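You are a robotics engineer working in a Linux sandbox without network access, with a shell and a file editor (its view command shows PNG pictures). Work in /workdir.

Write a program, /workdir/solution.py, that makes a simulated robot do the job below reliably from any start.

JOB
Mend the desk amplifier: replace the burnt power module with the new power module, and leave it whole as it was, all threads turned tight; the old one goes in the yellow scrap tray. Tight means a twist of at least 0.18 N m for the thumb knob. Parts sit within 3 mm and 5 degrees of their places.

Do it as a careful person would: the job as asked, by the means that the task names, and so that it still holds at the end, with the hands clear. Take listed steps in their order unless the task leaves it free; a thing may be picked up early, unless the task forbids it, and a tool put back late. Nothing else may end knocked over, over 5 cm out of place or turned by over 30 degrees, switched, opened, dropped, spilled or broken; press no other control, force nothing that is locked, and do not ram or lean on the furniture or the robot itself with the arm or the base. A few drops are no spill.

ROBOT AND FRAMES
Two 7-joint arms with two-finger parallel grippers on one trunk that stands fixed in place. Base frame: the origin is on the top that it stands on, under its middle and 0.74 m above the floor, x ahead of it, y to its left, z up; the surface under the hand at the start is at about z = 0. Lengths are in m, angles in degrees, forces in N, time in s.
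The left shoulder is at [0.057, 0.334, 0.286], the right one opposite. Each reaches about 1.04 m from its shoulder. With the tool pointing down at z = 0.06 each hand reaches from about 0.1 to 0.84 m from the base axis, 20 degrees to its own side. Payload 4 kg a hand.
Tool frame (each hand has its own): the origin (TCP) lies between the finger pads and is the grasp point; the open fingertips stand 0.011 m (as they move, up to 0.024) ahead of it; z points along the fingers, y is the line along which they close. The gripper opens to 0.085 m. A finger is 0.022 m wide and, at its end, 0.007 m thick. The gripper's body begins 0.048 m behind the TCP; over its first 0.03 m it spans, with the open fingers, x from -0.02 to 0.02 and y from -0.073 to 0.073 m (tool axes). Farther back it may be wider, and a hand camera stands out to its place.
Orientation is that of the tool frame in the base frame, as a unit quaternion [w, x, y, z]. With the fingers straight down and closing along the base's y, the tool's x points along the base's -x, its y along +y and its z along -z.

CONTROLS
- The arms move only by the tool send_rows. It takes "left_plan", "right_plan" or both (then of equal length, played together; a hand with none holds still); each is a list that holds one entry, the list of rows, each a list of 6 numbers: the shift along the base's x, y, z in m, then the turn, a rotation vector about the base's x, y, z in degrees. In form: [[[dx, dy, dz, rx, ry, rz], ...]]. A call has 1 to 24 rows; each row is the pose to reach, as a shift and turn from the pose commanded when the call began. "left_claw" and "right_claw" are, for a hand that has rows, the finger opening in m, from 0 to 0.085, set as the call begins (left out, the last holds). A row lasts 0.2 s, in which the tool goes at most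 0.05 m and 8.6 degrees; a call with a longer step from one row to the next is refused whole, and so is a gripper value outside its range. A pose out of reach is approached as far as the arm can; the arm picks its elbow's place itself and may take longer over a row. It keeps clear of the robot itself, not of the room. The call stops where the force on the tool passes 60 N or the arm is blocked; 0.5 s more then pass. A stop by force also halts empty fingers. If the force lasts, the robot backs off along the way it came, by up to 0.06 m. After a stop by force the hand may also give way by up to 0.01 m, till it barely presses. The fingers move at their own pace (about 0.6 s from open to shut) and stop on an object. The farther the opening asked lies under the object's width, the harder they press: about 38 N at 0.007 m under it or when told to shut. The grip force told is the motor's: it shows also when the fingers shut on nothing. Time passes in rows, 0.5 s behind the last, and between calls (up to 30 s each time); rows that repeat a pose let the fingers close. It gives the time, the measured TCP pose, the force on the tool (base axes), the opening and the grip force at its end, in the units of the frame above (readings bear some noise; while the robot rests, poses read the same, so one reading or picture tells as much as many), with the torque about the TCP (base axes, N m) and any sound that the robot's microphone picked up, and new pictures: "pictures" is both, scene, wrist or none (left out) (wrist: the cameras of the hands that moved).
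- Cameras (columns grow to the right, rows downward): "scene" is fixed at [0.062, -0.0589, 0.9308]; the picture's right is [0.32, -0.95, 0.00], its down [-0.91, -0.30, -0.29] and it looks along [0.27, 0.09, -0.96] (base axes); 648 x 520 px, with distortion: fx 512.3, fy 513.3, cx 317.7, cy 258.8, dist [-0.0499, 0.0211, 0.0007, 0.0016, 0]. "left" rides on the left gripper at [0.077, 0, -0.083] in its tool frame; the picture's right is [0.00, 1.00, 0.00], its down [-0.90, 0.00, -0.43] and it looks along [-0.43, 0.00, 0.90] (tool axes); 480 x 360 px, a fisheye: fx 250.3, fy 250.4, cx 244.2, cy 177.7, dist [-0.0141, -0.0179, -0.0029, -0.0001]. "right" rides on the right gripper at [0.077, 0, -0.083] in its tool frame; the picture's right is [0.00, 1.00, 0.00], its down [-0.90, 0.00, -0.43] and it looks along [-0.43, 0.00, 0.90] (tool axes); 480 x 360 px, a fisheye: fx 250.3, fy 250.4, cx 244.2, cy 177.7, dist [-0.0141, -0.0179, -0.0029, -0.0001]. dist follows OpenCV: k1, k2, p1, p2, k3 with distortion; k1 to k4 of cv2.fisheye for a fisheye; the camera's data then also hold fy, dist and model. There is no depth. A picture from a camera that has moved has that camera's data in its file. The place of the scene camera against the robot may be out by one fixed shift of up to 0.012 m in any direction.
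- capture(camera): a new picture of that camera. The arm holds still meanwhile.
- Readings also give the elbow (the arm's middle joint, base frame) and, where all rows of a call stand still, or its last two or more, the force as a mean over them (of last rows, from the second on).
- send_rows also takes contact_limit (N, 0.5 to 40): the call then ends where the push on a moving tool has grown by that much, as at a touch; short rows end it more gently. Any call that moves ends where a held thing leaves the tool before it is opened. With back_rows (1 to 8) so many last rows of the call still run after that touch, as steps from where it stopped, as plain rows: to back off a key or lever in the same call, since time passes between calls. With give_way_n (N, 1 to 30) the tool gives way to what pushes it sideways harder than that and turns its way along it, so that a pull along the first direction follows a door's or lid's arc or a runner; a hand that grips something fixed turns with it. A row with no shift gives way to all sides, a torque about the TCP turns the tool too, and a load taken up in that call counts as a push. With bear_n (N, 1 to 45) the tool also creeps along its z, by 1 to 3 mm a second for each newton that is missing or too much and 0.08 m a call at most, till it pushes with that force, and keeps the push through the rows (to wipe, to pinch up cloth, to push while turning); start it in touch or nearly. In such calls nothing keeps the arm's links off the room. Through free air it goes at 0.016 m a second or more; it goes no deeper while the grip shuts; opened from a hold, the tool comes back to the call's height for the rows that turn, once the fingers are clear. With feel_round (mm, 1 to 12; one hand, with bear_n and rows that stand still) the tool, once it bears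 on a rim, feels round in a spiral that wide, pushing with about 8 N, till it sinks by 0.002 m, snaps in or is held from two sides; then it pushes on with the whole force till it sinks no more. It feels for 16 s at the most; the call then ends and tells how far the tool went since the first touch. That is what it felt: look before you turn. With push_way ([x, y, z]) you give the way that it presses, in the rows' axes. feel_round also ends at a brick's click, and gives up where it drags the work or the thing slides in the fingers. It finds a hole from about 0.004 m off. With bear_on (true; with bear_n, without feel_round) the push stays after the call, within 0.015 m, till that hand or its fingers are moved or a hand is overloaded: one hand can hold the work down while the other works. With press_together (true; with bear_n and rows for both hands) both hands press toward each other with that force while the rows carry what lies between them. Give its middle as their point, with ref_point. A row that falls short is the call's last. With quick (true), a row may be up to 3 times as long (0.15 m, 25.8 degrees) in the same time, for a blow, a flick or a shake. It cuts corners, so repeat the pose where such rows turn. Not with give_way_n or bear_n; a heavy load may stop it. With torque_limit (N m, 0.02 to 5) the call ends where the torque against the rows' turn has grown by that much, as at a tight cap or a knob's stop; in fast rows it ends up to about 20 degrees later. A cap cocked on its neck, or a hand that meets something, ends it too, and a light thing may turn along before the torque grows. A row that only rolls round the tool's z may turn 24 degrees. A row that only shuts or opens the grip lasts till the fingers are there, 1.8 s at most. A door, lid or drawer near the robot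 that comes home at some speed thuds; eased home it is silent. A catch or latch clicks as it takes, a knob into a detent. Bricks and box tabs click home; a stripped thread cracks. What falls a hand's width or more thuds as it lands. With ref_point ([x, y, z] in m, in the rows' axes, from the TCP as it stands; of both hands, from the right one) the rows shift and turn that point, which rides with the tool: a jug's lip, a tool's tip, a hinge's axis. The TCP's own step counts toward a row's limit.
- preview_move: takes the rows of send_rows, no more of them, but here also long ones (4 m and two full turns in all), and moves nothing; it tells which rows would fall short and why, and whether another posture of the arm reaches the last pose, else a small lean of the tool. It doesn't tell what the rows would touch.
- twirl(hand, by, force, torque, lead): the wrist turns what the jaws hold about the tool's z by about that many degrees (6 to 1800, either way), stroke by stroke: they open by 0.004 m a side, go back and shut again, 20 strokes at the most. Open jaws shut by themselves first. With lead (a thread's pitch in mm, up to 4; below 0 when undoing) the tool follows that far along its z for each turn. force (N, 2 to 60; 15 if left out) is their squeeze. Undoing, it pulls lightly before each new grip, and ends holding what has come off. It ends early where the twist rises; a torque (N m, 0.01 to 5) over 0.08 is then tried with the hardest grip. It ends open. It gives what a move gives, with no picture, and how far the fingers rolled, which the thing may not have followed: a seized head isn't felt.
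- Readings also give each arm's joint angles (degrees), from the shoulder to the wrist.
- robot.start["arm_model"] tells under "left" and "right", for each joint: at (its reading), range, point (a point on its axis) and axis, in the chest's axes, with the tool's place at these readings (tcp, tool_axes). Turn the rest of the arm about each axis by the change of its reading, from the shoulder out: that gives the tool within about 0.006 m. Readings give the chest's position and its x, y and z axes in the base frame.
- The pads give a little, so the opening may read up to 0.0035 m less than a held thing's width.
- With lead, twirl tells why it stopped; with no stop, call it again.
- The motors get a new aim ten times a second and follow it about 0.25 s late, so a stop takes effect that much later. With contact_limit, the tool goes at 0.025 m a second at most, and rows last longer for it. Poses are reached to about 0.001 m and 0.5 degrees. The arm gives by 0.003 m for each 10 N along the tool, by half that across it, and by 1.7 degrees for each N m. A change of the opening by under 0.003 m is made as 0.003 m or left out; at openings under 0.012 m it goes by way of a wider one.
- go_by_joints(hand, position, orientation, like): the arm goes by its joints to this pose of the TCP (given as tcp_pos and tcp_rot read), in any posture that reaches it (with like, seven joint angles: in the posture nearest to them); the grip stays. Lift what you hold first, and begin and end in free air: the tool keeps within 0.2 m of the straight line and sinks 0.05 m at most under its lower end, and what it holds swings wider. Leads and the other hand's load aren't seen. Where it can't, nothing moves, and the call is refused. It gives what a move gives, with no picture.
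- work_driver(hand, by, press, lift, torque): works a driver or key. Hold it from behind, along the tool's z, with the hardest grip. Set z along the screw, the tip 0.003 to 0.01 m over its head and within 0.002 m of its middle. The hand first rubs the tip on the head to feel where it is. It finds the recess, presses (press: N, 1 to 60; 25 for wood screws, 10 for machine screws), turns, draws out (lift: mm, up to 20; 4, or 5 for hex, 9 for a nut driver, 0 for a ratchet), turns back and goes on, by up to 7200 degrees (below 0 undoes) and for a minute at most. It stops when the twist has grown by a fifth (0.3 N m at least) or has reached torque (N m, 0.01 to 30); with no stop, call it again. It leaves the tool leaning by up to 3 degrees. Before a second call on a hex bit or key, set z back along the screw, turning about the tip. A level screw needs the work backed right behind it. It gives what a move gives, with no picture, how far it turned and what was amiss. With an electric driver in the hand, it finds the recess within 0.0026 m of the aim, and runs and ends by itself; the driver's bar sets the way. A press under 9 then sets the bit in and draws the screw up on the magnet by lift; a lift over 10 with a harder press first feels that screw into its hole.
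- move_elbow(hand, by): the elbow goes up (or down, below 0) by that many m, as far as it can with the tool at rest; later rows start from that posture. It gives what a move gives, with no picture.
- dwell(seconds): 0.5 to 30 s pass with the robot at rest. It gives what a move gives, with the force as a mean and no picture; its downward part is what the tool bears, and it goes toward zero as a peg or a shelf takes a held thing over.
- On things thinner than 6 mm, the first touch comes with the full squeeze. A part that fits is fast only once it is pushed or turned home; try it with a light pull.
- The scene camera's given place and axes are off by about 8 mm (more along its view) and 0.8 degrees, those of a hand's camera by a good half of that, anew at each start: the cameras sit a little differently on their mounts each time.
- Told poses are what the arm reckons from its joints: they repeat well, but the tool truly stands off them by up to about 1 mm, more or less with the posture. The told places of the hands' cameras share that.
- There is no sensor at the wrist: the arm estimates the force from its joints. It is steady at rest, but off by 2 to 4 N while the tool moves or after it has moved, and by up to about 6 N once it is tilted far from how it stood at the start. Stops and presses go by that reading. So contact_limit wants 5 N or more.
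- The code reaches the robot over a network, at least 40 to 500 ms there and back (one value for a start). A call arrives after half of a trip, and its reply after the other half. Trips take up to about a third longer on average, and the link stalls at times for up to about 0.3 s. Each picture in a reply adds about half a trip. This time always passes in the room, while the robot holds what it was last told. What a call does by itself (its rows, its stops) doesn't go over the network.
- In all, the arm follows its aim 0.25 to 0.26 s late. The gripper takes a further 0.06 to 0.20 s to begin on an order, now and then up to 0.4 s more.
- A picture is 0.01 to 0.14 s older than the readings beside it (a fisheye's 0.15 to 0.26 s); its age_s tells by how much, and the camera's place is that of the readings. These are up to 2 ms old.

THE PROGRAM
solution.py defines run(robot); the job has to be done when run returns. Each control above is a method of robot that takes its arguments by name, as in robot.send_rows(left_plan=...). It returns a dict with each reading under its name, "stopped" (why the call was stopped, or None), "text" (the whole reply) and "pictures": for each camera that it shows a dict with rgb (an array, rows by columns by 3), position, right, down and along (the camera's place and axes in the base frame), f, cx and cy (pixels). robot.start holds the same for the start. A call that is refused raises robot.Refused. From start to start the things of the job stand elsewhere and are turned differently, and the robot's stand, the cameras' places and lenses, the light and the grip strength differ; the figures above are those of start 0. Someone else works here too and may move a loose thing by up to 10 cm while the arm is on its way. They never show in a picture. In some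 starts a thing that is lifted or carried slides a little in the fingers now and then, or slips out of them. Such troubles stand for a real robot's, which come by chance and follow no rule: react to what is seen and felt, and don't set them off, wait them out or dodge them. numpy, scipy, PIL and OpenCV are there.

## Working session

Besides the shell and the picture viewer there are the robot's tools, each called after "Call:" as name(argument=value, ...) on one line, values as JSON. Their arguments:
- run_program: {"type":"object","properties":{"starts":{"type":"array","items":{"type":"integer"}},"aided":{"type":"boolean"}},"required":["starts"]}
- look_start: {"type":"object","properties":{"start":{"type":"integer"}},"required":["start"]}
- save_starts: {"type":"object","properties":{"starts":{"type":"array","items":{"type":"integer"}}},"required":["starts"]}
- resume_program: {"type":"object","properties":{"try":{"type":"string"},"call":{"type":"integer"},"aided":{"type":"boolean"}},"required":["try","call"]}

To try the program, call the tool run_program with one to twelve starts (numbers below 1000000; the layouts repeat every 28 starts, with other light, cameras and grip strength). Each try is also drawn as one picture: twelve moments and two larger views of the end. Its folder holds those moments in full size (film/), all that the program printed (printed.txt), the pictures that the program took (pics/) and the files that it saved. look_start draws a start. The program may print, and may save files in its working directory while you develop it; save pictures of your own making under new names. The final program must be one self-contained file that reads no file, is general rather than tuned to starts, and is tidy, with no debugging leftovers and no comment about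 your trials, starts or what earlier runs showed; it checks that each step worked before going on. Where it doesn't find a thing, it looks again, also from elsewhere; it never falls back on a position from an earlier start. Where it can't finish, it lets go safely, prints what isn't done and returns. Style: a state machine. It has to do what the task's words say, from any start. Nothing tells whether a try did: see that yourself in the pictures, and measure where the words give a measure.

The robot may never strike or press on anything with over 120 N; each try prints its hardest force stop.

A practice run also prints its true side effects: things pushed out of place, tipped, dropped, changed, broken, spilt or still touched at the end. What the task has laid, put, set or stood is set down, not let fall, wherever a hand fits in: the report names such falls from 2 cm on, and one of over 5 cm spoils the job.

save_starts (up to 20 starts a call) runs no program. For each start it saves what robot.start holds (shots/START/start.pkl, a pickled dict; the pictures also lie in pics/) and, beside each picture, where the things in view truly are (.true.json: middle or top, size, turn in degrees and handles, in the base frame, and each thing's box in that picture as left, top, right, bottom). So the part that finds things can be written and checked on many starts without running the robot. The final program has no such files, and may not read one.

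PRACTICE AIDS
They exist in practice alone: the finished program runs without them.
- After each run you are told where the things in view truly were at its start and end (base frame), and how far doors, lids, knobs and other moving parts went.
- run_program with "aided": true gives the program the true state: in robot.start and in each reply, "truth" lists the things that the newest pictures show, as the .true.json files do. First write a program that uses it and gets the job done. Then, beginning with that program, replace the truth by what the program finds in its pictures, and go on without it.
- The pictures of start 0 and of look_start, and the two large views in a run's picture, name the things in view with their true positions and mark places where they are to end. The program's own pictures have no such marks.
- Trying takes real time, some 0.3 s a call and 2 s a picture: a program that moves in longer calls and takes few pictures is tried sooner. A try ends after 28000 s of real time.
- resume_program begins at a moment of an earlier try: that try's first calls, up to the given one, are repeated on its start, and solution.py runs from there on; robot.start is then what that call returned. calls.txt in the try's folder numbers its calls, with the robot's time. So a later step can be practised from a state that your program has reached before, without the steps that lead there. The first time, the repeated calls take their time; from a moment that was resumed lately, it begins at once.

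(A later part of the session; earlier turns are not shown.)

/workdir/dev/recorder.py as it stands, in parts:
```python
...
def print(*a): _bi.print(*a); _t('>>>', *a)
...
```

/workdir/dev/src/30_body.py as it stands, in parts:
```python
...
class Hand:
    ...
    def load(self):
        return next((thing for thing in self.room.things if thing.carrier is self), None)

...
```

```bash
cd /workdir; echo "=== 21"; sed -n '/INJECT ..OLD_OUT/,$p' runs/041_start21/trace.txt | awk '!(/fallen/ && $1==p){print} {p=/fallen/?$1:""}' | cut -c1-190 | head -70;  echo "=== 16"; sed -n '/== LID_ON/,$p' runs/041_start16/trace.txt | grep -v track | awk '!(/fallen/ && $1==p){print} {p=/fallen/?$1:""}' | cut -c1-190 | head -62
```

```text
=== 21
[131 589s] INJECT ('OLD_OUT', 'travel', 0.643) (0.1302 -0.1377 0.0970) y56.5 t0.2
>>> While trying to put the burnt module into the scrap tray: the burnt module slipped out of the fingers.
[131 589s]   search burnt module
[139 611s]   fallen burnt module not found 4 [[0.131, -0.216, 0.046], [0.143, -0.075, 0.022], [0.158, -0.009, 0.034]] ([0.13, -0.217, 0.022], 112)
[147 662s]   fallen burnt module 4 agree 0.30 [ 0.13  -0.215  0.025] tilt 112 bottom 0.0000 ('err', array([-0.1,  1.9,  2.6]), 'tilt', 112)
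[155 714s]   fallen burnt module 4 agree 0.39 [ 0.129 -0.216  0.023] tilt 112 bottom 0.0003 ('err', array([-0.8,  1.1,  1. ]), 'tilt', 112)
[155 714s]   pick burnt module left (0.1311 -0.2320 0.0295) y4.6 t68.1 err(-0.1 -15.1 38.5) 179 tilt 112 grip (-0.0138 0.0148 0.0175) y-0.0 t90.0 lean 37 w35 gap 0.010
[164 763s]   load burnt module s0.20 slid [ 0.   0.1 -1.9] [-0.  -0.1  0. ] err(0.7 -10.3 56.8) 170 tilt 113
>>> While trying to put the burnt module into the scrap tray: the left arm has no free way.
   [165 777s go_by_joints]  stopped (left hand): the held thing left the tool; the commanded pose is now the measured one
>>> While trying to put the burnt module into the scrap tray: the burnt module slipped out of the fingers.
[166 778s]   search burnt module
[176 807s]   fallen burnt module 4 agree 0.60 [ 0.19  -0.258  0.02 ] tilt 134 bottom 0.0001 ('err', array([-0.7,  0.8,  0.9]), 'tilt', 135)
[176 807s]   pick burnt module left (0.2017 -0.2526 0.0323) y-57.4 t45.5 err(0.4 12.4 45.3) -176 tilt 135 grip (0.0332 -0.0343 0.0098) y-0.0 t90.0 lean 56 w2 gap 0.008
[185 867s]   load burnt module s0.43 slid [0.  0.1 3.5] [-0.3  0.8  0.1] err(4.5 13.3 44.6) -172 tilt 134
[188 883s]   set_down burnt module (0.1949 -0.3000 0.0228) y180.0 t77.0 tilt 103 lean 46
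[191 893s]   contact 8 z 0.0529 load z 0.0201 [-1.8, -1.0, 1.4]
>>> While trying to put the burnt module into the scrap tray: the burnt module was let go before it stood upright.
[193 898s]   search burnt module
[202 924s]   fallen burnt module 4 agree 0.61 [ 0.213 -0.299  0.019] tilt 103 bottom 0.0000 ('err', array([-0.8,  0.4, -0.1]), 'tilt', 103)
[202 924s]   pick burnt module left (0.1963 -0.2988 0.0228) y-179.2 t77.0 err(17.7 -0.5 28.8) -178 tilt 103 grip (0.0188 -0.0040 0.0345) y-0.0 t90.0 lean 13 w26 gap 0.007
[210 974s]   load burnt module s0.46 slid [0.1 0.  5.5] [-0.  -1.5  0. ] err(17.8 0.1 28.0) 180 tilt 91
>>> While trying to put the burnt module into the scrap tray: the left arm has no free way.
[213 987s]   set_down burnt module (0.2480 0.2433 0.0088) y-90.0 t30.0 tilt 30 lean 62
[216 997s]   contact 8 z 0.0480 load z 0.0066 [-1.2, -1.7, 3.8]
>>> While trying to put the burnt module into the scrap tray: the burnt module was let go before it stood upright.
[218 1001s]   search burnt module
[229 1033s]   fallen burnt module 4 agree 0.48 [0.249 0.256 0.018] tilt 0 bottom 0.0000 ('err', array([ 0.8, -0.1, -0.5]), 'tilt', 0)
[237 1084s]   fallen burnt module 4 agree 0.42 [0.249 0.256 0.018] tilt 0 bottom 0.0000 ('err', array([ 0.7, -0.2, -0.5]), 'tilt', 0)
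[237 1084s] ===== OLD_OUT
[237 1084s]   pick burnt module right (0.2487 0.2558 0.0000) y-90.0 t0.0 err(0.2 0.7 0.0) 1 tilt 0 grip (0.0000 -0.0040 0.0458) y90.0 t0.0 lean 0 w30 gap 0.010
[241 1117s]   track r z0.141 burnt module s0.83 (0.2485 0.2560 0.0000) y-91.1 t0.0 err(0.0 0.5 0.0) -0 tilt 0
[243 1120s]   track r z0.076 burnt module s0.72 (0.2485 0.2563 0.0000) y-91.3 t0.0 err(-0.4 0.5 0.0) -0 tilt 0
[249 1131s]   load burnt module s0.82 slid [-0.1  0.2  0.1] [ 0.  -0.7  0. ] err(0.6 0.8 -0.2) 1 tilt 0
[251 1146s]   set_down burnt module (0.2840 -0.1920 0.0000) y-0.0 t0.0 tilt 0 lean 1
[254 1156s]   contact 8 z 0.0455 load z -0.0001 [-0.9, -2.6, -1.1]
[257 1160s]   track r z0.141 burnt module s0.65 (0.2839 -0.1920 0.0000) y-0.2 t0.0 err(-0.1 -0.0 0.0) -0 tilt 0
>>> While trying to put the burnt module into the scrap tray: the burnt module was shifted to where it can be gripped.
[257 1160s] ===== OLD_OUT
[257 1160s]   pick burnt module left (0.2839 -0.1920 0.0000) y-0.2 t0.0 err(-0.1 -0.0 0.0) -0 tilt 0 grip (0.0000 -0.0040 0.0460) y-0.0 t0.0 lean 0 w26 gap 0.014
[263 1183s]   track l z0.141 burnt module s0.91 (0.2834 -0.1917 0.0000) y0.2 t0.0 err(-0.6 0.3 0.0) 0 tilt 0
[265 1186s]   track l z0.076 burnt module s0.05 (0.3033 -0.1376 0.0000) y179.3 t0.0 err(0.7 -0.4 0.0) -180 tilt 0
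>>> While trying to put the burnt module into the scrap tray: the burnt module stands elsewhere now.
[266 1189s] ===== OLD_OUT
[266 1189s]   pick burnt module left (0.3033 -0.1376 0.0000) y179.3 t0.0 err(0.7 -0.4 0.0) -180 tilt 0 grip (0.0000 -0.0040 0.0460) y180.0 t0.0 lean 0 w26 gap 0.015
[269 1192s]   track l z0.141 burnt module s0.88 (0.3035 -0.1381 0.0000) y-0.6 t0.0 err(-0.5 -0.1 0.0) 0 tilt 0
>>> While trying to put the burnt module into the scrap tray: the burnt module stands elsewhere now.
[269 1192s] ===== OLD_OUT
[269 1192s]   pick burnt module left (0.3035 -0.1381 0.0000) y-0.6 t0.0 err(-0.5 -0.1 0.0) 0 tilt 0 grip (0.0000 -0.0040 0.0460) y-0.0 t0.0 lean 0 w26 gap 0.017
[272 1196s]   track l z0.141 burnt module s0.93 (0.3035 -0.1380 0.0000) y-0.7 t0.0 err(-0.5 -0.0 0.0) 0 tilt 0
[274 1198s]   track l z0.076 burnt module s0.81 (0.3032 -0.1384 0.0000) y-1.0 t0.0 err(-0.7 -0.4 0.0) 0 tilt 0
[280 1210s]   load burnt module s0.86 slid [-0.2 -0.  -0.9] [ 0.1 -0.2 -0. ] err(-0.9 0.1 0.8) -0 tilt 0
   [281 1215s go_by_joints]  stopped (left hand): the held thing left the tool; the commanded pose is now the measured one
>>> While trying to put the burnt module into the scrap tray: the burnt module slipped out of the fingers.
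[281 1215s]   search burnt module
   [282 1218s go_by_joints] thud, thud 
[289 1237s]   fallen burnt module not found 4 [] ([0.454, -0.196, -0.722], 180)
[297 1260s]   fallen burnt module not found 4 [[0.143, -0.078, 0.034], [0.158, -0.009, 0.034]] ([0.454, -0.196, -0.722], 180)
[305 1305s]   fallen burnt module not found 4 [] ([0.454, -0.196, -0.722], 180)
[313 1329s]   fallen burnt module not found 4 [[0.146, -0.075, 0.022], [0.161, -0.003, 0.022]] ([0.454, -0.196, -0.722], 180)
[322 1376s]   fallen burnt module not found 4 [] ([0.454, -0.196, -0.722], 180)
[330 1403s]   fallen burnt module not found 4 [[0.146, -0.075, 0.034], [0.161, -0.006, 0.034]] ([0.454, -0.196, -0.722], 180)
[341 1458s]   fallen burnt module not found 4 [[0.161, -0.006, 0.034], [0.146, -0.075, 0.034]] ([0.454, -0.196, -0.722], 180)
[349 1503s]   fallen burnt module not found 4 [] ([0.454, -0.196, -0.722], 180)
[357 1527s]   fallen burnt module not found 4 [[0.146, -0.084, 0.022], [0.164, -0.012, 0.022]] ([0.454, -0.196, -0.722], 180)
[366 1573s]   fallen burnt module not found 4 [[0.161, -0.003, 0.034], [0.152, -0.036, 0.01]] ([0.454, -0.196, -0.722], 180)
>>> While trying to put the burnt module into the scrap tray: the burnt module is nowhere to be seen.
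>>> Not done: put the burnt module into the scrap tray; plug the new module in; put the lid back on; set the thumb knob on its stud; turn the thumb knob tight.
[366 1573s] ===== CLEAR
calls 369 clock 1600.7 real 3038
=== 16
[242 917s] ===== LID_ON
[242 917s]   pick lid left (0.3807 -0.3005 0.0000) y-29.7 t0.0 err(0.3 0.8 0.0) 0 tilt 0 grip (0.0000 0.0000 0.0325) y90.0 t0.0 lean 0 w52 gap 0.029
   [253 936s send_rows]  stopped in row 5 (left hand): the held thing left the tool; the commanded pose is now the measured one
>>> While trying to put the lid back on: the lid slipped out of the fingers.
[254 937s]   search lid
[265 967s]   fallen lid 4 agree 0.74 [ 0.379 -0.302  0.013] tilt 0 bottom 0.0000 ('err', array([ 0.1, -2. ,  0. ]), 'tilt', 0)
[276 1017s]   fallen lid 4 agree 0.73 [ 0.378 -0.3    0.013] tilt 0 bottom 0.0000 ('err', array([-1.1, -0. ,  0. ]), 'tilt', 0)
[276 1017s] ===== LID_ON
[276 1017s]   pick lid left (0.3779 -0.3000 0.0000) y-29.8 t0.0 err(-0.9 -0.6 0.0) 1 tilt 0 grip (0.0000 0.0000 0.0325) y-90.0 t0.0 lean 0 w52 gap 0.029
   [286 1043s send_rows]  stopped in row 10 (left hand): the held thing left the tool; the commanded pose is now the measured one
>>> While trying to put the lid back on: the lid slipped out of the fingers.
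   [287 1044s send_rows]  stopped in row 1 (left hand): the held thing left the tool; the commanded pose is now the measured one
[287 1044s]   search lid
[299 1073s]   fallen lid 4 agree 0.76 [ 0.379 -0.3    0.013] tilt 0 bottom 0.0000 ('err', array([0.1, 1. , 0. ]), 'tilt', 0)
[310 1122s]   fallen lid 4 agree 0.73 [ 0.378 -0.301  0.013] tilt 0 bottom 0.0000 ('err', array([-0.8,  0. ,  0. ]), 'tilt', 0)
[310 1122s] ===== LID_ON
[310 1122s]   pick lid left (0.3782 -0.3010 0.0000) y-29.9 t0.0 err(-0.7 -0.4 0.0) 0 tilt 0 grip (0.0000 0.0000 0.0325) y90.0 t0.0 lean 0 w52 gap 0.029
   [321 1150s send_rows]  stopped in row 5 (left hand): the held thing left the tool; the commanded pose is now the measured one
>>> While trying to put the lid back on: the lid slipped out of the fingers.
[322 1151s]   search lid
   [325 1159s go_by_joints]  stopped (right hand): the arm was blocked; the commanded pose is now the measured one
>>> While trying to put the lid back on: the right arm stopped on its way: stopped (right hand): the arm was blocked; the commanded pose is now the measured one.
[325 1159s]   search lid
   [326 1160s go_by_joints]  stopped (right hand): the arm was blocked; the commanded pose is now the measured one
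>>> While trying to put the lid back on: the right arm stopped on its way: stopped (right hand): the arm was blocked; the commanded pose is now the measured one.
[326 1160s]   search lid
   [327 1162s go_by_joints]  stopped (right hand): the arm was blocked; the commanded pose is now the measured one
>>> While trying to put the lid back on: the right arm stopped on its way: stopped (right hand): the arm was blocked; the commanded pose is now the measured one.
[327 1162s]   search lid
   [328 1163s go_by_joints]  stopped (right hand): the arm was blocked; the commanded pose is now the measured one
>>> While trying to put the lid back on: the right arm stopped on its way: stopped (right hand): the arm was blocked; the commanded pose is now the measured one.
[328 1163s]   search lid
   [329 1167s go_by_joints]  
[336 1183s]   fallen lid 4 agree 0.75 [ 0.378 -0.3    0.013] tilt 0 bottom 0.0000 ('err', array([-0. , -0.7,  0. ]), 'tilt', 0)
[347 1234s]   fallen lid 4 agree 0.72 [ 0.377 -0.3    0.013] tilt 0 bottom 0.0000 ('err', array([-1. , -1.1,  0. ]), 'tilt', 0)
[347 1234s] ===== LID_ON
[347 1234s]   pick lid left (0.3770 -0.3001 0.0000) y-28.2 t0.0 err(-0.3 -1.4 0.0) 1 tilt 0 grip (0.0000 0.0000 0.0325) y-90.0 t0.0 lean 0 w52 gap 0.029
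[359 1261s]   load lid s0.95 slid [ 0.1  0.1 -0.1] [-0.1  0.2 -0.3] err(0.1 -0.7 -0.3) 1 tilt 0
   [360 1264s go_by_joints]  stopped (left hand): the held thing left the tool; the commanded pose is now the measured one
>>> While trying to put the lid back on: the lid slipped out of the fingers.
[360 1264s]   search lid
[368 1284s]   fallen lid 4 agree 0.74 [ 0.224 -0.212  0.013] tilt 0 bottom 0.0000 ('err', array([-1. ,  0.4,  0. ]), 'tilt', 0)
[376 1324s]   fallen lid 4 agree 0.76 [ 0.224 -0.211  0.013] tilt 0 bottom 0.0000 ('err', array([-0.7,  1. ,  0. ]), 'tilt', 0)
[376 1324s] ===== LID_ON
[376 1324s]   pick lid left (0.2243 -0.2110 0.0000) y-36.8 t0.0 err(-1.1 0.3 0.0) 0 tilt 0 grip (0.0000 0.0000 0.0325) y-90.0 t0.0 lean 0 w52 gap 0.029
[388 1353s]   load lid s0.90 slid [ 0.   0.1 -0.1] [-0.2  0.  -0.1] err(-0.0 -0.5 0.7) -0 tilt 0
[391 1356s]   load lid s0.83 slid [ 0.   0.1 -0.3] [-0.1  0.1 -0.1] err(0.1 -0.8 1.1) 0 tilt 0
[394 1364s]   contact 8 z 0.0744 load z 0.0425 [-0.4, -0.6, -0.9]
[397 1367s] ===== KNOB_ON
[397 1367s]   pick thumb knob left (0.2598 0.0599 0.0000) y30.0 t0.0 err(-0.7 -0.9 0.0) 0 tilt 0 grip (0.0000 0.0000 0.0245) y-135.0 t0.0 lean 0 w27 gap 0.015
[409 1384s]   load thumb knob s0.94 slid [ 0.   0.  -0.5] [ 0.  -0.3 -0. ] err(0.0 0.2 -0.3) 0 tilt 0
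[412 1387s]   load thumb knob s0.79 slid [ 0.  -0.  -0.6] [ 0.  -0.3  0. ] err(-0.8 0.3 -0.0) 0 tilt 1
[415 1393s]   contact 8 z 0.0979 load z 0.0739 [-0.7, 0.6, 1.1]
[418 1396s]   confirm thumb knob s0.86 off 0.5 err(-0.7 -0.0 -0.5) 0 tilt 0
[418 1396s] ===== TIGHTEN
   [427 1580s twirl]  the twist at the wrist rose to the torque asked for
[427 1580s]   twirl left (2174.0, True) z 0.0921 [ 48.2  31.9 -34.1 117.5  29.4  38.5  33.2]
[430 1583s] ===== CLEAR
>>> The amplifier is mended.
calls 433 clock 1588.3 real 2804
```

```bash
cd /workdir; python3 - <<'E'
import pickle, numpy as np
L=pickle.load(open('runs/041_start16/log.pkl','rb'))
for i in range(321,333):
    e=L[i]; r=e['rep']
    print(i,e['call'],{k:(np.round(v,2).tolist() if k in('position','like') else v) for k,v in e['kw'].items() if k in ('hand','position','like','camera')}, r.get('clock'))
    if 'right_joint angles' in r: print('    R',r['right_joint angles'],r['right_tcp_pos'],r['right_force'],r['right_ft_torque'],'elbow',r['right_elbow'],'| L',r['left_joint angles'],r['left_tcp_pos'],r['left_force'])
print(L[329]['rep']['text'][:600])
print(L[0]['rep']['arm_model']['right']['range'])
E
cat dev/vis.py; cat dev/contacts.sh
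```

```text
321 send_rows {} 1149.5
    R [1.2, -25.1, -0.2, 70.2, -0.5, 69.7, 123.3] [0.3847, -0.3174, 0.7588] [-1.3, -1.4, -0.9] [0.43, -0.21, 0.1] elbow [-0.1181, -0.339, 0.6671] | L [63.5, 69.1, 1.5, 26.3, -1.3, 84.6, 57.7] [0.3783, -0.3002, 0.0959] [-0.9, -0.6, -1.3]
322 send_rows {} 1150.9
    R [1.2, -25.1, -0.2, 70.2, -0.5, 69.7, 123.3] [0.3847, -0.3174, 0.7588] [-1.2, -1.4, -0.9] [0.43, -0.2, 0.1] elbow [-0.1181, -0.339, 0.6671] | L [63.4, 68.5, 1.4, 21.6, -1.2, 90.0, 57.6] [0.378, -0.3, 0.1302] [-0.6, -1.1, 0.0]
323 go_by_joints {'hand': 'left', 'position': [0.58, -0.0, 0.54], 'like': [32.7, 21.75, 0.7, 45.8, -0.6, 80.0, 57.6]} 1153.8
    R [1.2, -25.1, -0.2, 70.2, -0.5, 69.7, 123.3] [0.3846, -0.3173, 0.7588] [-1.4, -1.3, -0.8] [0.43, -0.2, 0.09] elbow [-0.1181, -0.339, 0.6671] | L [32.7, 21.9, 0.7, 45.5, -0.5, 80.3, 57.4] [0.5761, 0.0008, 0.5358] [-0.8, -1.5, 0.1]
324 go_by_joints {'hand': 'left', 'position': [0.38, 0.32, 0.76], 'like': [2.0, -25.0, 0.0, 70.0, 0.0, 70.0, 57.6]} 1156.7
    R [1.2, -25.1, -0.2, 70.2, -0.5, 69.7, 123.3] [0.3846, -0.3174, 0.7588] [-1.3, -1.4, -0.8] [0.43, -0.2, 0.1] elbow [-0.1181, -0.339, 0.6671] | L [2.8, -25.1, 0.1, 70.2, 0.8, 69.8, 57.1] [0.3843, 0.3173, 0.7583] [0.1, -1.3, -0.3]
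325 go_by_joints {'hand': 'right', 'position': [0.46, -0.31, 0.21], 'like': [43.6, 25.24, 58.03, 105.9, -24.12, 62.29, 125.74]} 1159.0
    R [8.9, -12.5, 18.5, 79.4, -11.3, 73.3, 102.2] [0.4618, -0.355, 0.5874] [0.3, -0.5, -0.6] [0.32, 0.0, -0.08] elbow [-0.0269, -0.3491, 0.697] | L [2.8, -25.1, 0.1, 70.2, 0.8, 69.9, 57.0] [0.3844, 0.3172, 0.7583] [-0.6, -1.1, -0.3]
326 go_by_joints {'hand': 'right', 'position': [0.44, -0.3, 0.23], 'like': [51.11, 22.24, 62.95, 105.03, -21.65, 66.03, 110.52]} 1160.4
    R [10.9, -9.6, 20.8, 81.9, -12.9, 72.5, 103.7] [0.475, -0.347, 0.5506] [2.2, -0.1, 0.5] [0.35, 0.42, 0.04] elbow [-0.006, -0.349, 0.7009] | L [2.8, -25.1, 0.1, 70.1, 0.8, 69.9, 57.1] [0.3843, 0.3175, 0.7584] [0.4, -0.7, -0.4]
327 go_by_joints {'hand': 'right', 'position': [0.45, -0.32, 0.22], 'like': [41.67, 21.28, 53.72, 105.91, -19.27, 62.48, 112.32]} 1161.6
    R [11.0, -7.4, 21.5, 83.2, -14.0, 72.0, 104.7] [0.4839, -0.3443, 0.5271] [1.1, -0.4, 1.0] [0.31, 0.31, 0.06] elbow [0.01, -0.3462, 0.7029] | L [2.8, -25.1, 0.1, 70.1, 0.8, 69.9, 57.1] [0.3844, 0.3173, 0.7584] [0.3, -0.7, -0.2]
328 go_by_joints {'hand': 'right', 'position': [0.38, -0.3, 0.2], 'like': [68.55, 29.83, 89.78, 119.52, -33.42, 64.59, 127.01]} 1163.0
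    R [11.0, -4.9, 22.1, 86.0, -15.3, 71.3, 106.3] [0.4885, -0.3393, 0.4905] [0.1, -0.4, 0.2] [0.27, 0.1, -0.11] elbow [0.0281, -0.342, 0.705] | L [2.8, -25.1, 0.1, 70.1, 0.8, 69.9, 57.1] [0.3843, 0.3172, 0.7584] [0.5, -1.3, -0.4]
329 go_by_joints {'hand': 'right', 'position': [0.38, -0.3, 0.2], 'like': [68.55, 29.83, 89.78, 119.52, -33.42, 64.59, 127.01]} 1166.7
    R [68.1, 26.5, 86.0, 119.6, -30.2, 61.9, 122.8] [0.3784, -0.2998, 0.1998] [0.8, 1.1, 0.7] [-0.04, 0.22, -0.21] elbow [0.143, -0.1549, 0.6599] | L [2.8, -25.1, 0.1, 70.1, 0.8, 69.9, 57.1] [0.3844, 0.3172, 0.7584] [0.2, -1.4, -1.0]
330 capture {'camera': 'right'} None
331 go_by_joints {'hand': 'right', 'position': [0.38, -0.3, 0.2], 'like': [68.55, 29.83, 89.78, 119.52, -33.42, 64.59, 37.01]} 1172.2
    R [68.0, 27.6, 87.1, 119.5, -31.3, 62.9, 34.5] [0.3786, -0.2999, 0.1999] [0.6, 0.4, 1.7] [-0.11, 0.1, 0.06] elbow [0.146, -0.1479, 0.656] | L [2.8, -25.1, 0.1, 70.1, 0.8, 69.9, 57.1] [0.3844, 0.3173, 0.7584] [0.1, -1.1, -1.0]
332 capture {'camera': 'right'} None
clock: 1166.7
left_tcp_pos: [0.3844, 0.3172, 0.7584]
left_tcp_rot: [-0.251, 0.732, -0.42, 0.475]
left_force: [0.2, -1.4, -1.0]
left_ft_torque: [0.15, -0.47, 0.12]
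left_gripper_width: 0.0396
left_gripper_force: 0.0
left_joint angles: [2.8, -25.1, 0.1, 70.1, 0.8, 69.9, 57.1]
left_elbow: [-0.1179, 0.344, 0.6671]
right_tcp_pos: [0.3784, -0.2998, 0.1998]
right_tcp_rot: [0.001, 0.707, 0.708, -0.001]
right_force: [0.8, 1.1, 0.7]
right_ft_torque: [-0.04, 0.22, -0.21]
right_gripper_width: 0.0437
right_gripper_force: 0.1
right_joint angles: [68.1, 26.5, 86.0, 119.6, -30.2, 61.9, 122.8]
right_elbow: [0.1
[[-175.0, 175.0], [-126.0, 126.0], [-175.0, 175.0], [2.0, 145.0], [-175.0, 175.0], [-117.0, 117.0], [-175.0, 175.0]]
# dev helpers: load sources and logged views
import pickle,glob,os,sys
def load_src(*names):
    fs=sorted(glob.glob('/workdir/dev/src/*.py'))
    return ''.join(open(f).read() for f in fs if not names or os.path.basename(f)[:2] in names)
exec(load_src('00','10','20','22','24'))
np.set_printoptions(precision=4,suppress=True,linewidth=200)
class Stub:
    def __init__(s,name): s.name=name; s.lens=None; s.load=None; s.calibrated=False
def tpose(v,name,z=0):
    t=v.truth[TN.get(name,name)]; return upright(t['centre'][0],t['centre'][1],z,t['yaw'])
def desc(p): return '(%.4f %.4f %.4f) yaw %.2f tilt %.2f'%(*p[:3,3],yaw_of(p),tilt_of(p))
def draw(v,thing,pose,S=3,reach=2.5,im=None):
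    if im is None: im=cv2.resize(bgr(v),None,fx=S,fy=S,interpolation=cv2.INTER_CUBIC)
    m=match_edges(v,thing,thing.edges,pose,reach); r=m.misses(pose)
    c=lambda a:tuple(int(round(x)) for x in (a+0.5)*S-0.5)
    for p in v.pixels(placed(pose,thing.edges[:,:3])): cv2.circle(im,c(p),0,(255,0,255),-1)
    for p,q,e in zip(v.pixels(placed(pose,m.points)),m.spots,r):
        cv2.circle(im,c(p),1,(0,255,0) if abs(e)<0.9 else (0,0,255),-1)
        if abs(e)>=0.9: cv2.line(im,c(p),c(q),(0,255,255),1)
    return im
def crop(im,v,point,S=3,half=60):
    x,y=((v.pixels(np.array([point]))[0]+0.5)*S).astype(int); h=half*S
    im=cv2.copyMakeBorder(im,2*h,2*h,2*h,2*h,0); x=int(np.clip(x,-h,480*S+h)); y=int(np.clip(y,-h,360*S+h)); return im[y+h:y+3*h,x+h:x+3*h].copy()
def ortho(v,pose,z,hx,hy,res=0.0002,grid=0.01,gain=1):
    xs=np.arange(-hx,hx,res); ys=np.arange(hy,-hy,-res); X,Y=np.meshgrid(xs,ys)
    P=placed(pose,np.stack([X,Y,0*X+z],-1).reshape(-1,3))
    im=(v.colours(v.pixels(P).reshape(*X.shape,2))[...,::-1]*gain).clip(0,255).astype(np.uint8).copy()
    for g in np.arange(-0.2,0.2001,grid):
        for h in np.arange(-0.2,0.2001,grid):
            cv2.circle(im,(int(round((g+hx)/res)),int(round((hy-h)/res))),2 if abs(g)<1e-6 or abs(h)<1e-6 else 1,(0,255,255),-1)
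    return im
def sheet(ims,cols,out='/workdir/tmp/m1.png'):
    H=max(i.shape[0] for i in ims); W=max(i.shape[1] for i in ims)
    ims=[cv2.copyMakeBorder(i,0,H-i.shape[0],0,W-i.shape[1],0) for i in ims]
    while len(ims)%cols: ims.append(np.zeros_like(ims[0]))
    cv2.imwrite(out,np.vstack([np.hstack(ims[i:i+cols]) for i in range(0,len(ims),cols)]))
def all_things(): return {t.name:t for t in (make_case(),make_lid(),make_knob(),make_tray(),make_burnt_module(),make_module('new module',NOT_RED))}
def tool_of(r,h):
    w,x,y,z=r[h+'_tcp_rot']; return frame(r[h+'_tcp_pos'],Rotation.from_quat([x,y,z,w]).as_matrix())
def log_views(run,recal=None):
    """views of a log; with recal the cameras are calibrated afresh from the survey views"""
    L=pickle.load(open(f'/workdir/runs/{run}/log.pkl','rb')); out=[]; cur=None; truth={}; told={}
    if recal is None: recal=int(run[:3])<=20
    for i,e in enumerate(L):
        r=e['rep']
        if 'left_tcp_pos' in r: cur=r
        truth={**truth,**{t['name']:t for t in r.get('truth') or []}}
        if e['call']=='capture' and e['kw']['camera'] in HANDS and e.get('job'):
            h=e['kw']['camera']; st=Stub(h); st.pose=tool_of(cur,h); st.opening=cur[h+'_gripper_width']
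            p=dict(r['pictures'][h]); p['rgb']=cv2.imdecode(p['png'],1)
            told.setdefault(h,inverse(st.pose)@frame(p['position'],Rotation.from_matrix(np.column_stack([p[k] for k in ('right','down','along')])).as_matrix()))
            job=e['job']; st.lens,st.calibrated=job['hands'][h][:2]; T=all_things()
            st.gripped=job['hands'][h][3] if len(job['hands'][h])>3 else None
            for n,(off,car,lost) in job['things'].items():
                T[n].put(off,st if car in HANDS else T.get(car))
                if car==h: st.load=T[n]
            v=View(p,st); v.things=T; v.job=job; v.tag=e['tag']; v.truth=truth; v.op=st.opening; v.call=i; v.run=run; v.told=told[h]; out.append(v)
    if recal:
        lid=make_lid()
        for h in HANDS:
            V=[v for v in out if v.hand.name==h]; S=[v for v in V if v.tag=='SURVEY']
            hi=[v for v in S if v.tool[2,3]>0.2][-4:]; lo=[v for v in S if v.tool[2,3]<0.2][-3:]; g=tpose(lo[0],'lid',0.042); m=told[h]
            for stations in ([(g,hi)],[(g,hi),(g,lo)],[(g,hi),(g,lo)]):
                for v in V: v.hand.lens=m
                m,s=fit_lens(lid,stations)
            for v in V: v.hand.lens=m; v.hand.calibrated=True; v.cal=s
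    return out
def bgr(v): return v.rgb[...,::-1].clip(0,255).astype(np.uint8).copy()
TN={'amplifier': 'amplifier case', 'lid': 'amplifier lid', 'thumb knob': 'thumb knob', 'new module': 'new power module', 'burnt module': 'burnt power module', 'scrap tray': 'yellow scrap tray'}
def d6(m): return np.r_[m[:3,3]*1e3,Rotation.from_matrix(m[:3,:3]).as_rotvec(degrees=True)]
R20=['020_start%d'%k for k in (1,3,5,6,8,9,10,11,12,14,16,21)]
for r in runs/$1_*; do echo ${r#runs/} 'knob' $(awk '/===== KNOB_ON/{f=1} /===== TIGHTEN/{f=0} f&&/contact 8/{printf "%s ",$9}' $r/trace.txt) '| lid' $(awk '/===== LID_ON/{f=1} /===== KNOB_ON/{f=0} f&&/contact 8/{printf "%s ",$9}' $r/trace.txt | cut -c1-60) '| mod'  $(awk '/===== NEW_IN/{f=1} /===== LID_ON/{f=0} f&&/contact 8/{printf "%s ",$9}' $r/trace.txt| cut -c1-60) '| tw' $(grep " twirl [lr]" $r/trace.txt | sed 's/.*twirl \(.\)[a-z]* (\([0-9]*\)\.0, \(.\).* z \([0-9.]*\) .*/\1\2\3@\4/'); done
```

View /workdir/runs/041_start16/film.png

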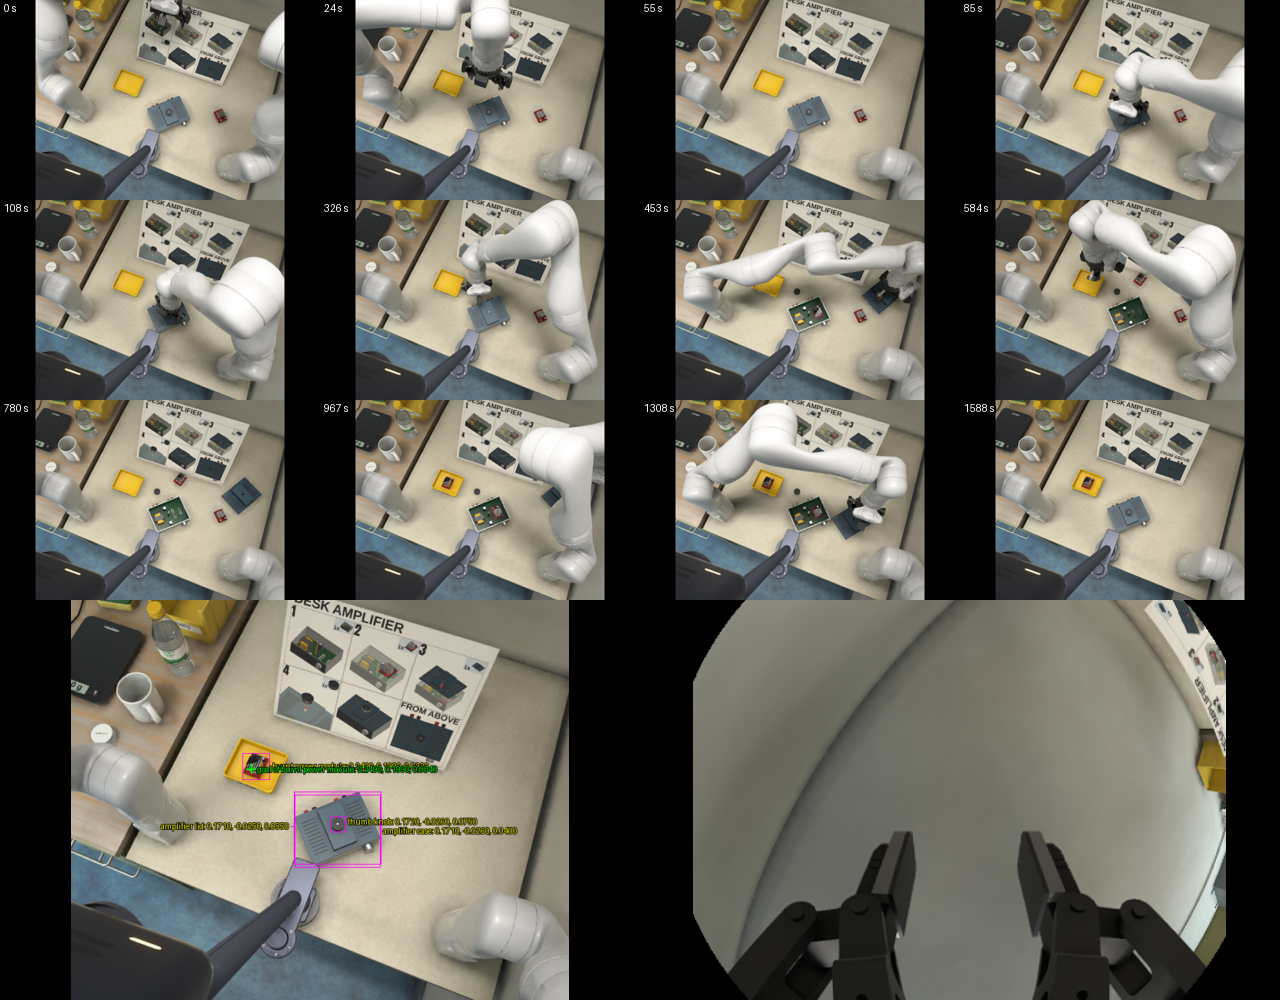

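```bash
cd /workdir && cp tmp/final_040.py solution.py && wc -l solution.py dev/src/*.py && ls runs | tail -20 && cat dev/build.sh
```

```text
  1941 solution.py
   148 dev/src/00_head.py
   174 dev/src/10_arm.py
   218 dev/src/20_view.py
   225 dev/src/22_things.py
   146 dev/src/24_find.py
   134 dev/src/26_fallen.py
   294 dev/src/30_body.py
   372 dev/src/40_bench.py
   230 dev/src/50_job.py
  3882 total
040_start63
040_start64
040_start65
040_start66
040_start67
040_start68
040_start69
040_start70
041_start12
041_start13
041_start14
041_start16
041_start17
041_start21
041_start22
041_start24
041_start25
041_start26
041_start7
041_start9
#!/bin/bash
cd /workdir
if [ "$1" = final ]; then cat dev/src/*.py > solution.py; else cat dev/src/*.py dev/recorder.py $@ > solution.py; fi
python3 -c "import ast,sys; ast.parse(open('/workdir/solution.py').read())" && wc -l solution.py
```

```bash
cd /workdir && cat dev/src/00_head.py dev/src/10_arm.py
```

```text
"""Mend the desk amplifier: swap its burnt power module for the new one.

The job runs as a state machine (class Job): knob off, lid off, old module into
the tray, new module in, lid on, knob tight, hands clear.  Things are found with
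the hand cameras, every move is checked against a model of the room, and every
step is verified before the next one begins.

Lengths are in metres and angles in degrees.  A pose is a 4 x 4 matrix in the
base frame; a thing's own frame stands upright under the middle of its foot.
"""
import math
from collections import Counter
from dataclasses import dataclass, field
from enum import Enum

import cv2
import numpy as np
from scipy.spatial.transform import Rotation

HANDS = ("left", "right")


class Trouble(Exception):
    """A step did not come out as it should."""


class Refusal(Trouble):
    """The robot would not carry out a call."""


class Blocked(Trouble):
    """An arm has no free way to where it should go."""


class Moved(Trouble):
    """A thing was found away from where the hand was heading."""


class Missing(Trouble):
    """A thing was not found from any lookout."""


# ---------------------------------------------------------------- geometry

FACE_DOWN = np.diag([-1.0, 1.0, -1.0, 1.0])


def upright(x=0.0, y=0.0, z=0.0, yaw=0.0):
    c, s = math.cos(math.radians(yaw)), math.sin(math.radians(yaw))
    return np.array([[c, -s, 0, x], [s, c, 0, y], [0, 0, 1, z], [0, 0, 0, 1.0]])


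def pointing_down(x=0.0, y=0.0, z=0.0, yaw=0.0):
    return upright(x, y, z, yaw) @ FACE_DOWN


def frame(position, axes):
    pose = np.eye(4)
    pose[:3, :3], pose[:3, 3] = axes, position
    return pose


def twist(step):
    """The pose for three shifts and a rotation vector."""
    return frame(step[:3], Rotation.from_rotvec(step[3:], degrees=True).as_matrix())


def raised(pose, height):
    return upright(z=height) @ pose


def inverse(pose):
    return frame(-pose[:3, :3].T @ pose[:3, 3], pose[:3, :3].T)


def placed(pose, points):
    return np.asarray(points) @ pose[:3, :3].T + pose[:3, 3]


def yaw_of(pose):
    return math.degrees(math.atan2(-pose[0, 1], pose[1, 1]))


def wrapped(angle, period=360.0):
    return (angle + period / 2) % period - period / 2


def apart(a, b):
    """Level distance between two poses."""
    return float(np.hypot(*(a[:2, 3] - b[:2, 3])))


def turned_apart(a, b):
    return abs(wrapped(yaw_of(a) - yaw_of(b)))


def levelled(pose, height):
    return upright(*pose[:2, 3], height, yaw_of(pose))


def slid_to(pose, target):
    """The pose shifted and turned to the target as if on a level surface: its height and tilt stay."""
    return levelled(target, 0.0) @ inverse(levelled(pose, 0.0)) @ pose


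def tilt_of(pose):
    return math.degrees(math.acos(np.clip(pose[2, 2], -1, 1)))


def lean_of(tool):
    return 180 - tilt_of(tool)


def best_first(choices):
    """Tuples, sorted by the merit that they begin with."""
    return sorted(choices, key=lambda choice: -choice[0])


def unit(vectors):
    return vectors / np.maximum(np.linalg.norm(vectors, axis=-1, keepdims=True), 1e-12)


class Solid:
    """An upright box or cylinder. Its extent along each axis is a range, or one number for both sides of zero."""

    def __init__(self, x, y, z, colour=None, rounded=False):
        self.low, self.high = np.transpose([(-span, span) if np.isscalar(span) else span for span in (x, y, z)])
        self.middle, self.half = (self.high + self.low) / 2, (self.high - self.low) / 2
        self.colour, self.rounded = colour, rounded
        angles = np.linspace(0, math.tau, 16, endpoint=False)
        plan = np.column_stack([np.cos(angles), np.sin(angles)]) if rounded else [(1, 1), (1, -1), (-1, 1), (-1, -1)]
        self.corners = self.middle + self.half * [(*corner, side) for corner in plan for side in (-1, 1)]

    def distance(self, points, pose=np.eye(4)):
        """Signed distance of the points from the solid, which has that pose."""
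        off = np.abs(placed(inverse(pose), points) - self.middle)
        if self.rounded:
            off[..., 0], off[..., 1] = np.hypot(off[..., 0], off[..., 1]), 0
        beyond = off - self.half
        return np.linalg.norm(np.maximum(beyond, 0), axis=-1) + np.minimum(beyond.max(axis=-1), 0)


def fingertip_lead(opening):
    """How far the fingertips stand ahead of the TCP."""
    return float(np.interp(opening, [0.015, 0.028, 0.05, 0.075, 0.085],
                           [0.0242, 0.0225, 0.020, 0.0136, 0.011]))


# ---------------------------------------------------------------- arms and room

class Arm:
    """Kinematics of one arm, for many postures at a time."""

    def __init__(self, start, hand):
        model = start["arm_model"][hand]
        chest = frame(start["chest position"], np.array(start["chest axes"]).T)
        self.rest = np.array(model["at"])
        self.low, self.high = np.array(model["range"]).T
        self.points = placed(chest, model["point"])
        self.axes = unit(np.array(model["axis"]) @ chest[:3, :3].T)
        tool_axes = Rotation.from_matrix(np.array(model["tool_axes"]).T).as_matrix()
        self.tool = chest @ frame(model["tcp"], tool_axes)
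        joints, axes, tool = (part[0] for part in self.chain(np.zeros(7)))
        self.signs = np.sign(axes[np.arange(7), [2, 1, 2, 1, 2, 1, 2]])
        self.shoulder = np.array([*joints[0, :2], joints[1, 2]])
        self.upper, self.fore, self.wrist = np.diff([*joints[[1, 3, 5], 2], tool[2, 3]])
        self.upright_axes = tool[:3, :3]

    def chain(self, postures):
        """Joint places, joint axes and tool poses."""
        turns = np.radians(np.atleast_2d(postures) - self.rest)
        count = len(turns)
        turned, moved = np.tile(np.eye(3), (count, 1, 1)), np.zeros((count, 3))
        joints, axes = np.empty((count, 7, 3)), np.empty((count, 7, 3))
        for i, (point, axis) in enumerate(zip(self.points, self.axes)):
            joints[:, i], axes[:, i] = turned @ point + moved, turned @ axis
            turned = turned @ Rotation.from_rotvec(turns[:, i, None] * axis).as_matrix()
            moved = joints[:, i] - turned @ point
        tools = np.tile(np.eye(4), (count, 1, 1))
        tools[:, :3, :3], tools[:, :3, 3] = turned, moved
        return joints, axes, tools @ self.tool

    def nearer(self, postures, goals):
        """One least-motion step toward the goal poses, and how far off they were."""
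        joints, axes, tools = self.chain(postures)
        spin = goals[:, :3, :3] @ tools[:, :3, :3].transpose(0, 2, 1)
        error = np.hstack([goals[:, :3, 3] - tools[:, :3, 3], Rotation.from_matrix(spin).as_rotvec()])
        jacobian = np.concatenate([np.cross(axes, tools[:, None, :3, 3] - joints), axes], axis=2)
        step = error[:, None] @ np.linalg.pinv(jacobian, rcond=1e-3)
        return postures + np.degrees(step[:, 0]), np.linalg.norm(error, axis=1)

    def solve(self, goals, swivels):
        """Postures for tool poses with the elbow swung aside by the swivels; NaN where there is none."""
        goals = np.broadcast_to(goals, (len(swivels), 4, 4))
        reach = goals[:, :3, 3] - self.wrist * goals[:, :3, 2] - self.shoulder
        span = np.clip(np.linalg.norm(reach, axis=1, keepdims=True), 0.2, self.upper + self.fore - 0.01)
        ahead = unit(reach)
        aside = unit(np.cross([0, 0, 1], ahead))
        swing = np.radians(swivels)[:, None]
        out = np.cos(swing) * np.cross(ahead, aside) + np.sin(swing) * aside
        along = (self.upper ** 2 - self.fore ** 2 + span ** 2) / (2 * span)
        elbow = along * ahead + np.sqrt(self.upper ** 2 - along ** 2) * out
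        upper, fore = unit(elbow), unit(span * ahead - elbow)
        hinge = unit(np.cross(upper, fore))
        at_shoulder = np.stack([np.cross(hinge, upper), hinge, upper], axis=2)
        at_elbow = np.stack([np.cross(hinge, fore), hinge, fore], axis=2)
        at_wrist = at_elbow.transpose(0, 2, 1) @ goals[:, :3, :3] @ self.upright_axes.T
        bend = np.arccos(np.clip(np.sum(upper * fore, axis=1), -1, 1))
        postures = np.degrees(np.column_stack([self._roll_bend_roll(at_shoulder), bend,
                                               self._roll_bend_roll(at_wrist)])) * self.signs
        for _ in range(4):
            postures, miss = self.nearer(postures, goals)
        postures = wrapped(postures)
        postures[(miss > 5e-4) | (self.slack(postures) < 0)] = np.nan
        return postures

    @staticmethod
    def _roll_bend_roll(axes):
        return np.column_stack([np.arctan2(axes[:, 1, 2], axes[:, 0, 2]),
                                np.arccos(np.clip(axes[:, 2, 2], -1, 1)),
                                np.arctan2(axes[:, 2, 1], -axes[:, 2, 0])])

    def slack(self, postures):
        """Degrees left to the nearest joint limit."""
        return np.minimum(postures - self.low, self.high - postures).min(axis=-1)

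    def parked(self):
        """Leaning back with the hand held high, out of the other arm's way."""
        side = np.sign(self.shoulder[1])
        return np.array([-2.0 * side, -25, 0, 70, 0, 70, 0]) * self.signs

    def balls(self, postures, opening, load=None):
        """Centres and radii of balls that cover the arm; the first nine cover foot and upper arm."""
        joints, axes, tools = self.chain(postures)
        shoulder, elbow, wrist = joints[:, 1], joints[:, 3], joints[:, 5]
        links = [(np.broadcast_to([*self.shoulder[:2], z], elbow.shape), 0.047)
                 for z in (0.05, 0.09, 0.13, 0.17, 0.22)]
        links += [(shoulder + t * (elbow - shoulder), r) for t, r in
                  ((0, 0.062), (0.2, 0.052), (0.4, 0.05), (0.6, 0.05), (0.8, 0.055), (1, 0.07))]
        links += [(elbow + t * (wrist - elbow), r) for t, r in
                  ((0.25, 0.055), (0.45, 0.047), (0.65, 0.042), (0.82, 0.045), (1, 0.055))]
        hand = self._hand_balls(opening)
        if load is not None:
            hand = np.vstack([hand, load])
        in_base = hand[:, :3] @ tools[:, :3, :3].transpose(0, 2, 1) + tools[:, None, :3, 3]
        centres = np.concatenate([np.stack([centre for centre, _ in links], axis=1), in_base], axis=1)
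        return centres, np.concatenate([[radius for _, radius in links], hand[:, 3]])

    @staticmethod
    def _hand_balls(opening):
        half, tip = opening / 2, fingertip_lead(opening)
        balls = [(0, 0, z, 0.041) for z in (-0.25, -0.2, -0.16, -0.12)]
        balls += [(0.082, 0, -0.095, 0.022), (0.045, 0, -0.11, 0.022), (-0.04, 0, -0.11, 0.027)]
        for side in (-1, 1):
            balls += [(0.055, side * 0.025, -0.16, 0.025), (0, side * 0.02, -0.08, 0.03),
                      (0, side * 0.053, tip - 0.102, 0.018), (0, side * (half + 0.019), tip - 0.056, 0.015)]
            for x in (-0.006, 0.006):
                balls += [(x, side * (half + 0.003), tip - 0.005, 0.005),
                          (x, side * (half + 0.006), tip - 0.027, 0.007)]
        return np.array(balls)


class Room:
    """What an arm must keep clear of: the stand, walls close beside it, the other arm and the things."""

    SIDE_WALL, BACK_WALL = 0.45, -0.35
    PLATE = Solid((-0.126, 0.07), 0.025, (0.088, 0.11))
    MAST = (((0, 0, 0), (0, 0, 0.05), 0.048),
            ((0, 0, 0.1), (-0.155, 0, 0.75), 0.027),
            ((-0.155, 0, 0.75), (-0.12, 0, 0.9), 0.06))
    CLUTTER_HEIGHT, CLUTTER_SLOPE = 0.27, 0.3

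    def __init__(self, things, open_ground=None):
        self.things, self.open_ground = things, open_ground

    def around(self, thing):
        """The room without that thing, and without those that are lost."""
        return Room([other for other in self.things if other is not thing and not other.lost], self.open_ground)

    def standing(self, but=()):
        """The things whose own place on the table is known."""
        left_out = [thing.base for thing in but]
        return [thing for thing in self.things if thing.carrier is None and not thing.lost and thing not in left_out]

    def fills(self, point):
        """True if one of the things takes up that point; round parts do not count, as the stud goes through others."""
        return any(part.distance(point, thing.pose) < 0.001
                   for thing in self.things for part in thing.parts if not part.rounded)

    def off_table(self, grid):
        """The cells that lie well beyond the bare table."""
        if self.open_ground is None:
            return np.zeros(grid.points.shape[:2], bool)
        return GROUND.read(self.open_ground, grid.points) < -0.03

    def clearances(self, centres, radii, other_arm, touching=(), closely=False):
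        """Per posture the gap to: left wall, right wall, stand and arms, table and things, unknown clutter.

        Each thing counts as one box unless it is to be touched; to go closely, all count in their true shapes.
        """
        far, size = centres[:, 9:], radii[9:]
        x, y, z = np.moveaxis(far, 2, 0)
        stand = [x - self.BACK_WALL, self.PLATE.distance(far)]
        for a, b, radius in self.MAST:
            way = np.subtract(b, a)
            share = np.clip((far - a) @ way / (way @ way), 0, 1)
            stand.append(np.linalg.norm(far - a - share[..., None] * way, axis=2) - radius)
        stand.append((np.linalg.norm(far[:, :, None] - other_arm[0], axis=3) - other_arm[1]).min(axis=2) - 0.008)
        own = (np.linalg.norm(far[:, :, None] - centres[:, None, :8], axis=3) - radii[:8]).min(axis=2)
        stand.append(own)
        if closely:
            shapes = [part.distance(far, thing.pose) for thing in self.things if not thing.lost for part in thing.parts]
            things = np.add([z, *shapes], 0.005)
        else:
            things = [z + 0.01] + [thing.box.distance(far, thing.pose) for thing in self.standing(touching)]
        clutter = z - self.CLUTTER_HEIGHT
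        if self.open_ground is not None:
            clutter = np.maximum(clutter, GROUND.read(self.open_ground, far) + self.CLUTTER_SLOPE * z)
        gaps = (self.SIDE_WALL - y, self.SIDE_WALL + y, np.min(stand, axis=0), np.min(things, axis=0), clutter)
        return np.stack([(gap - size).min(axis=1) for gap in gaps], axis=1)
```

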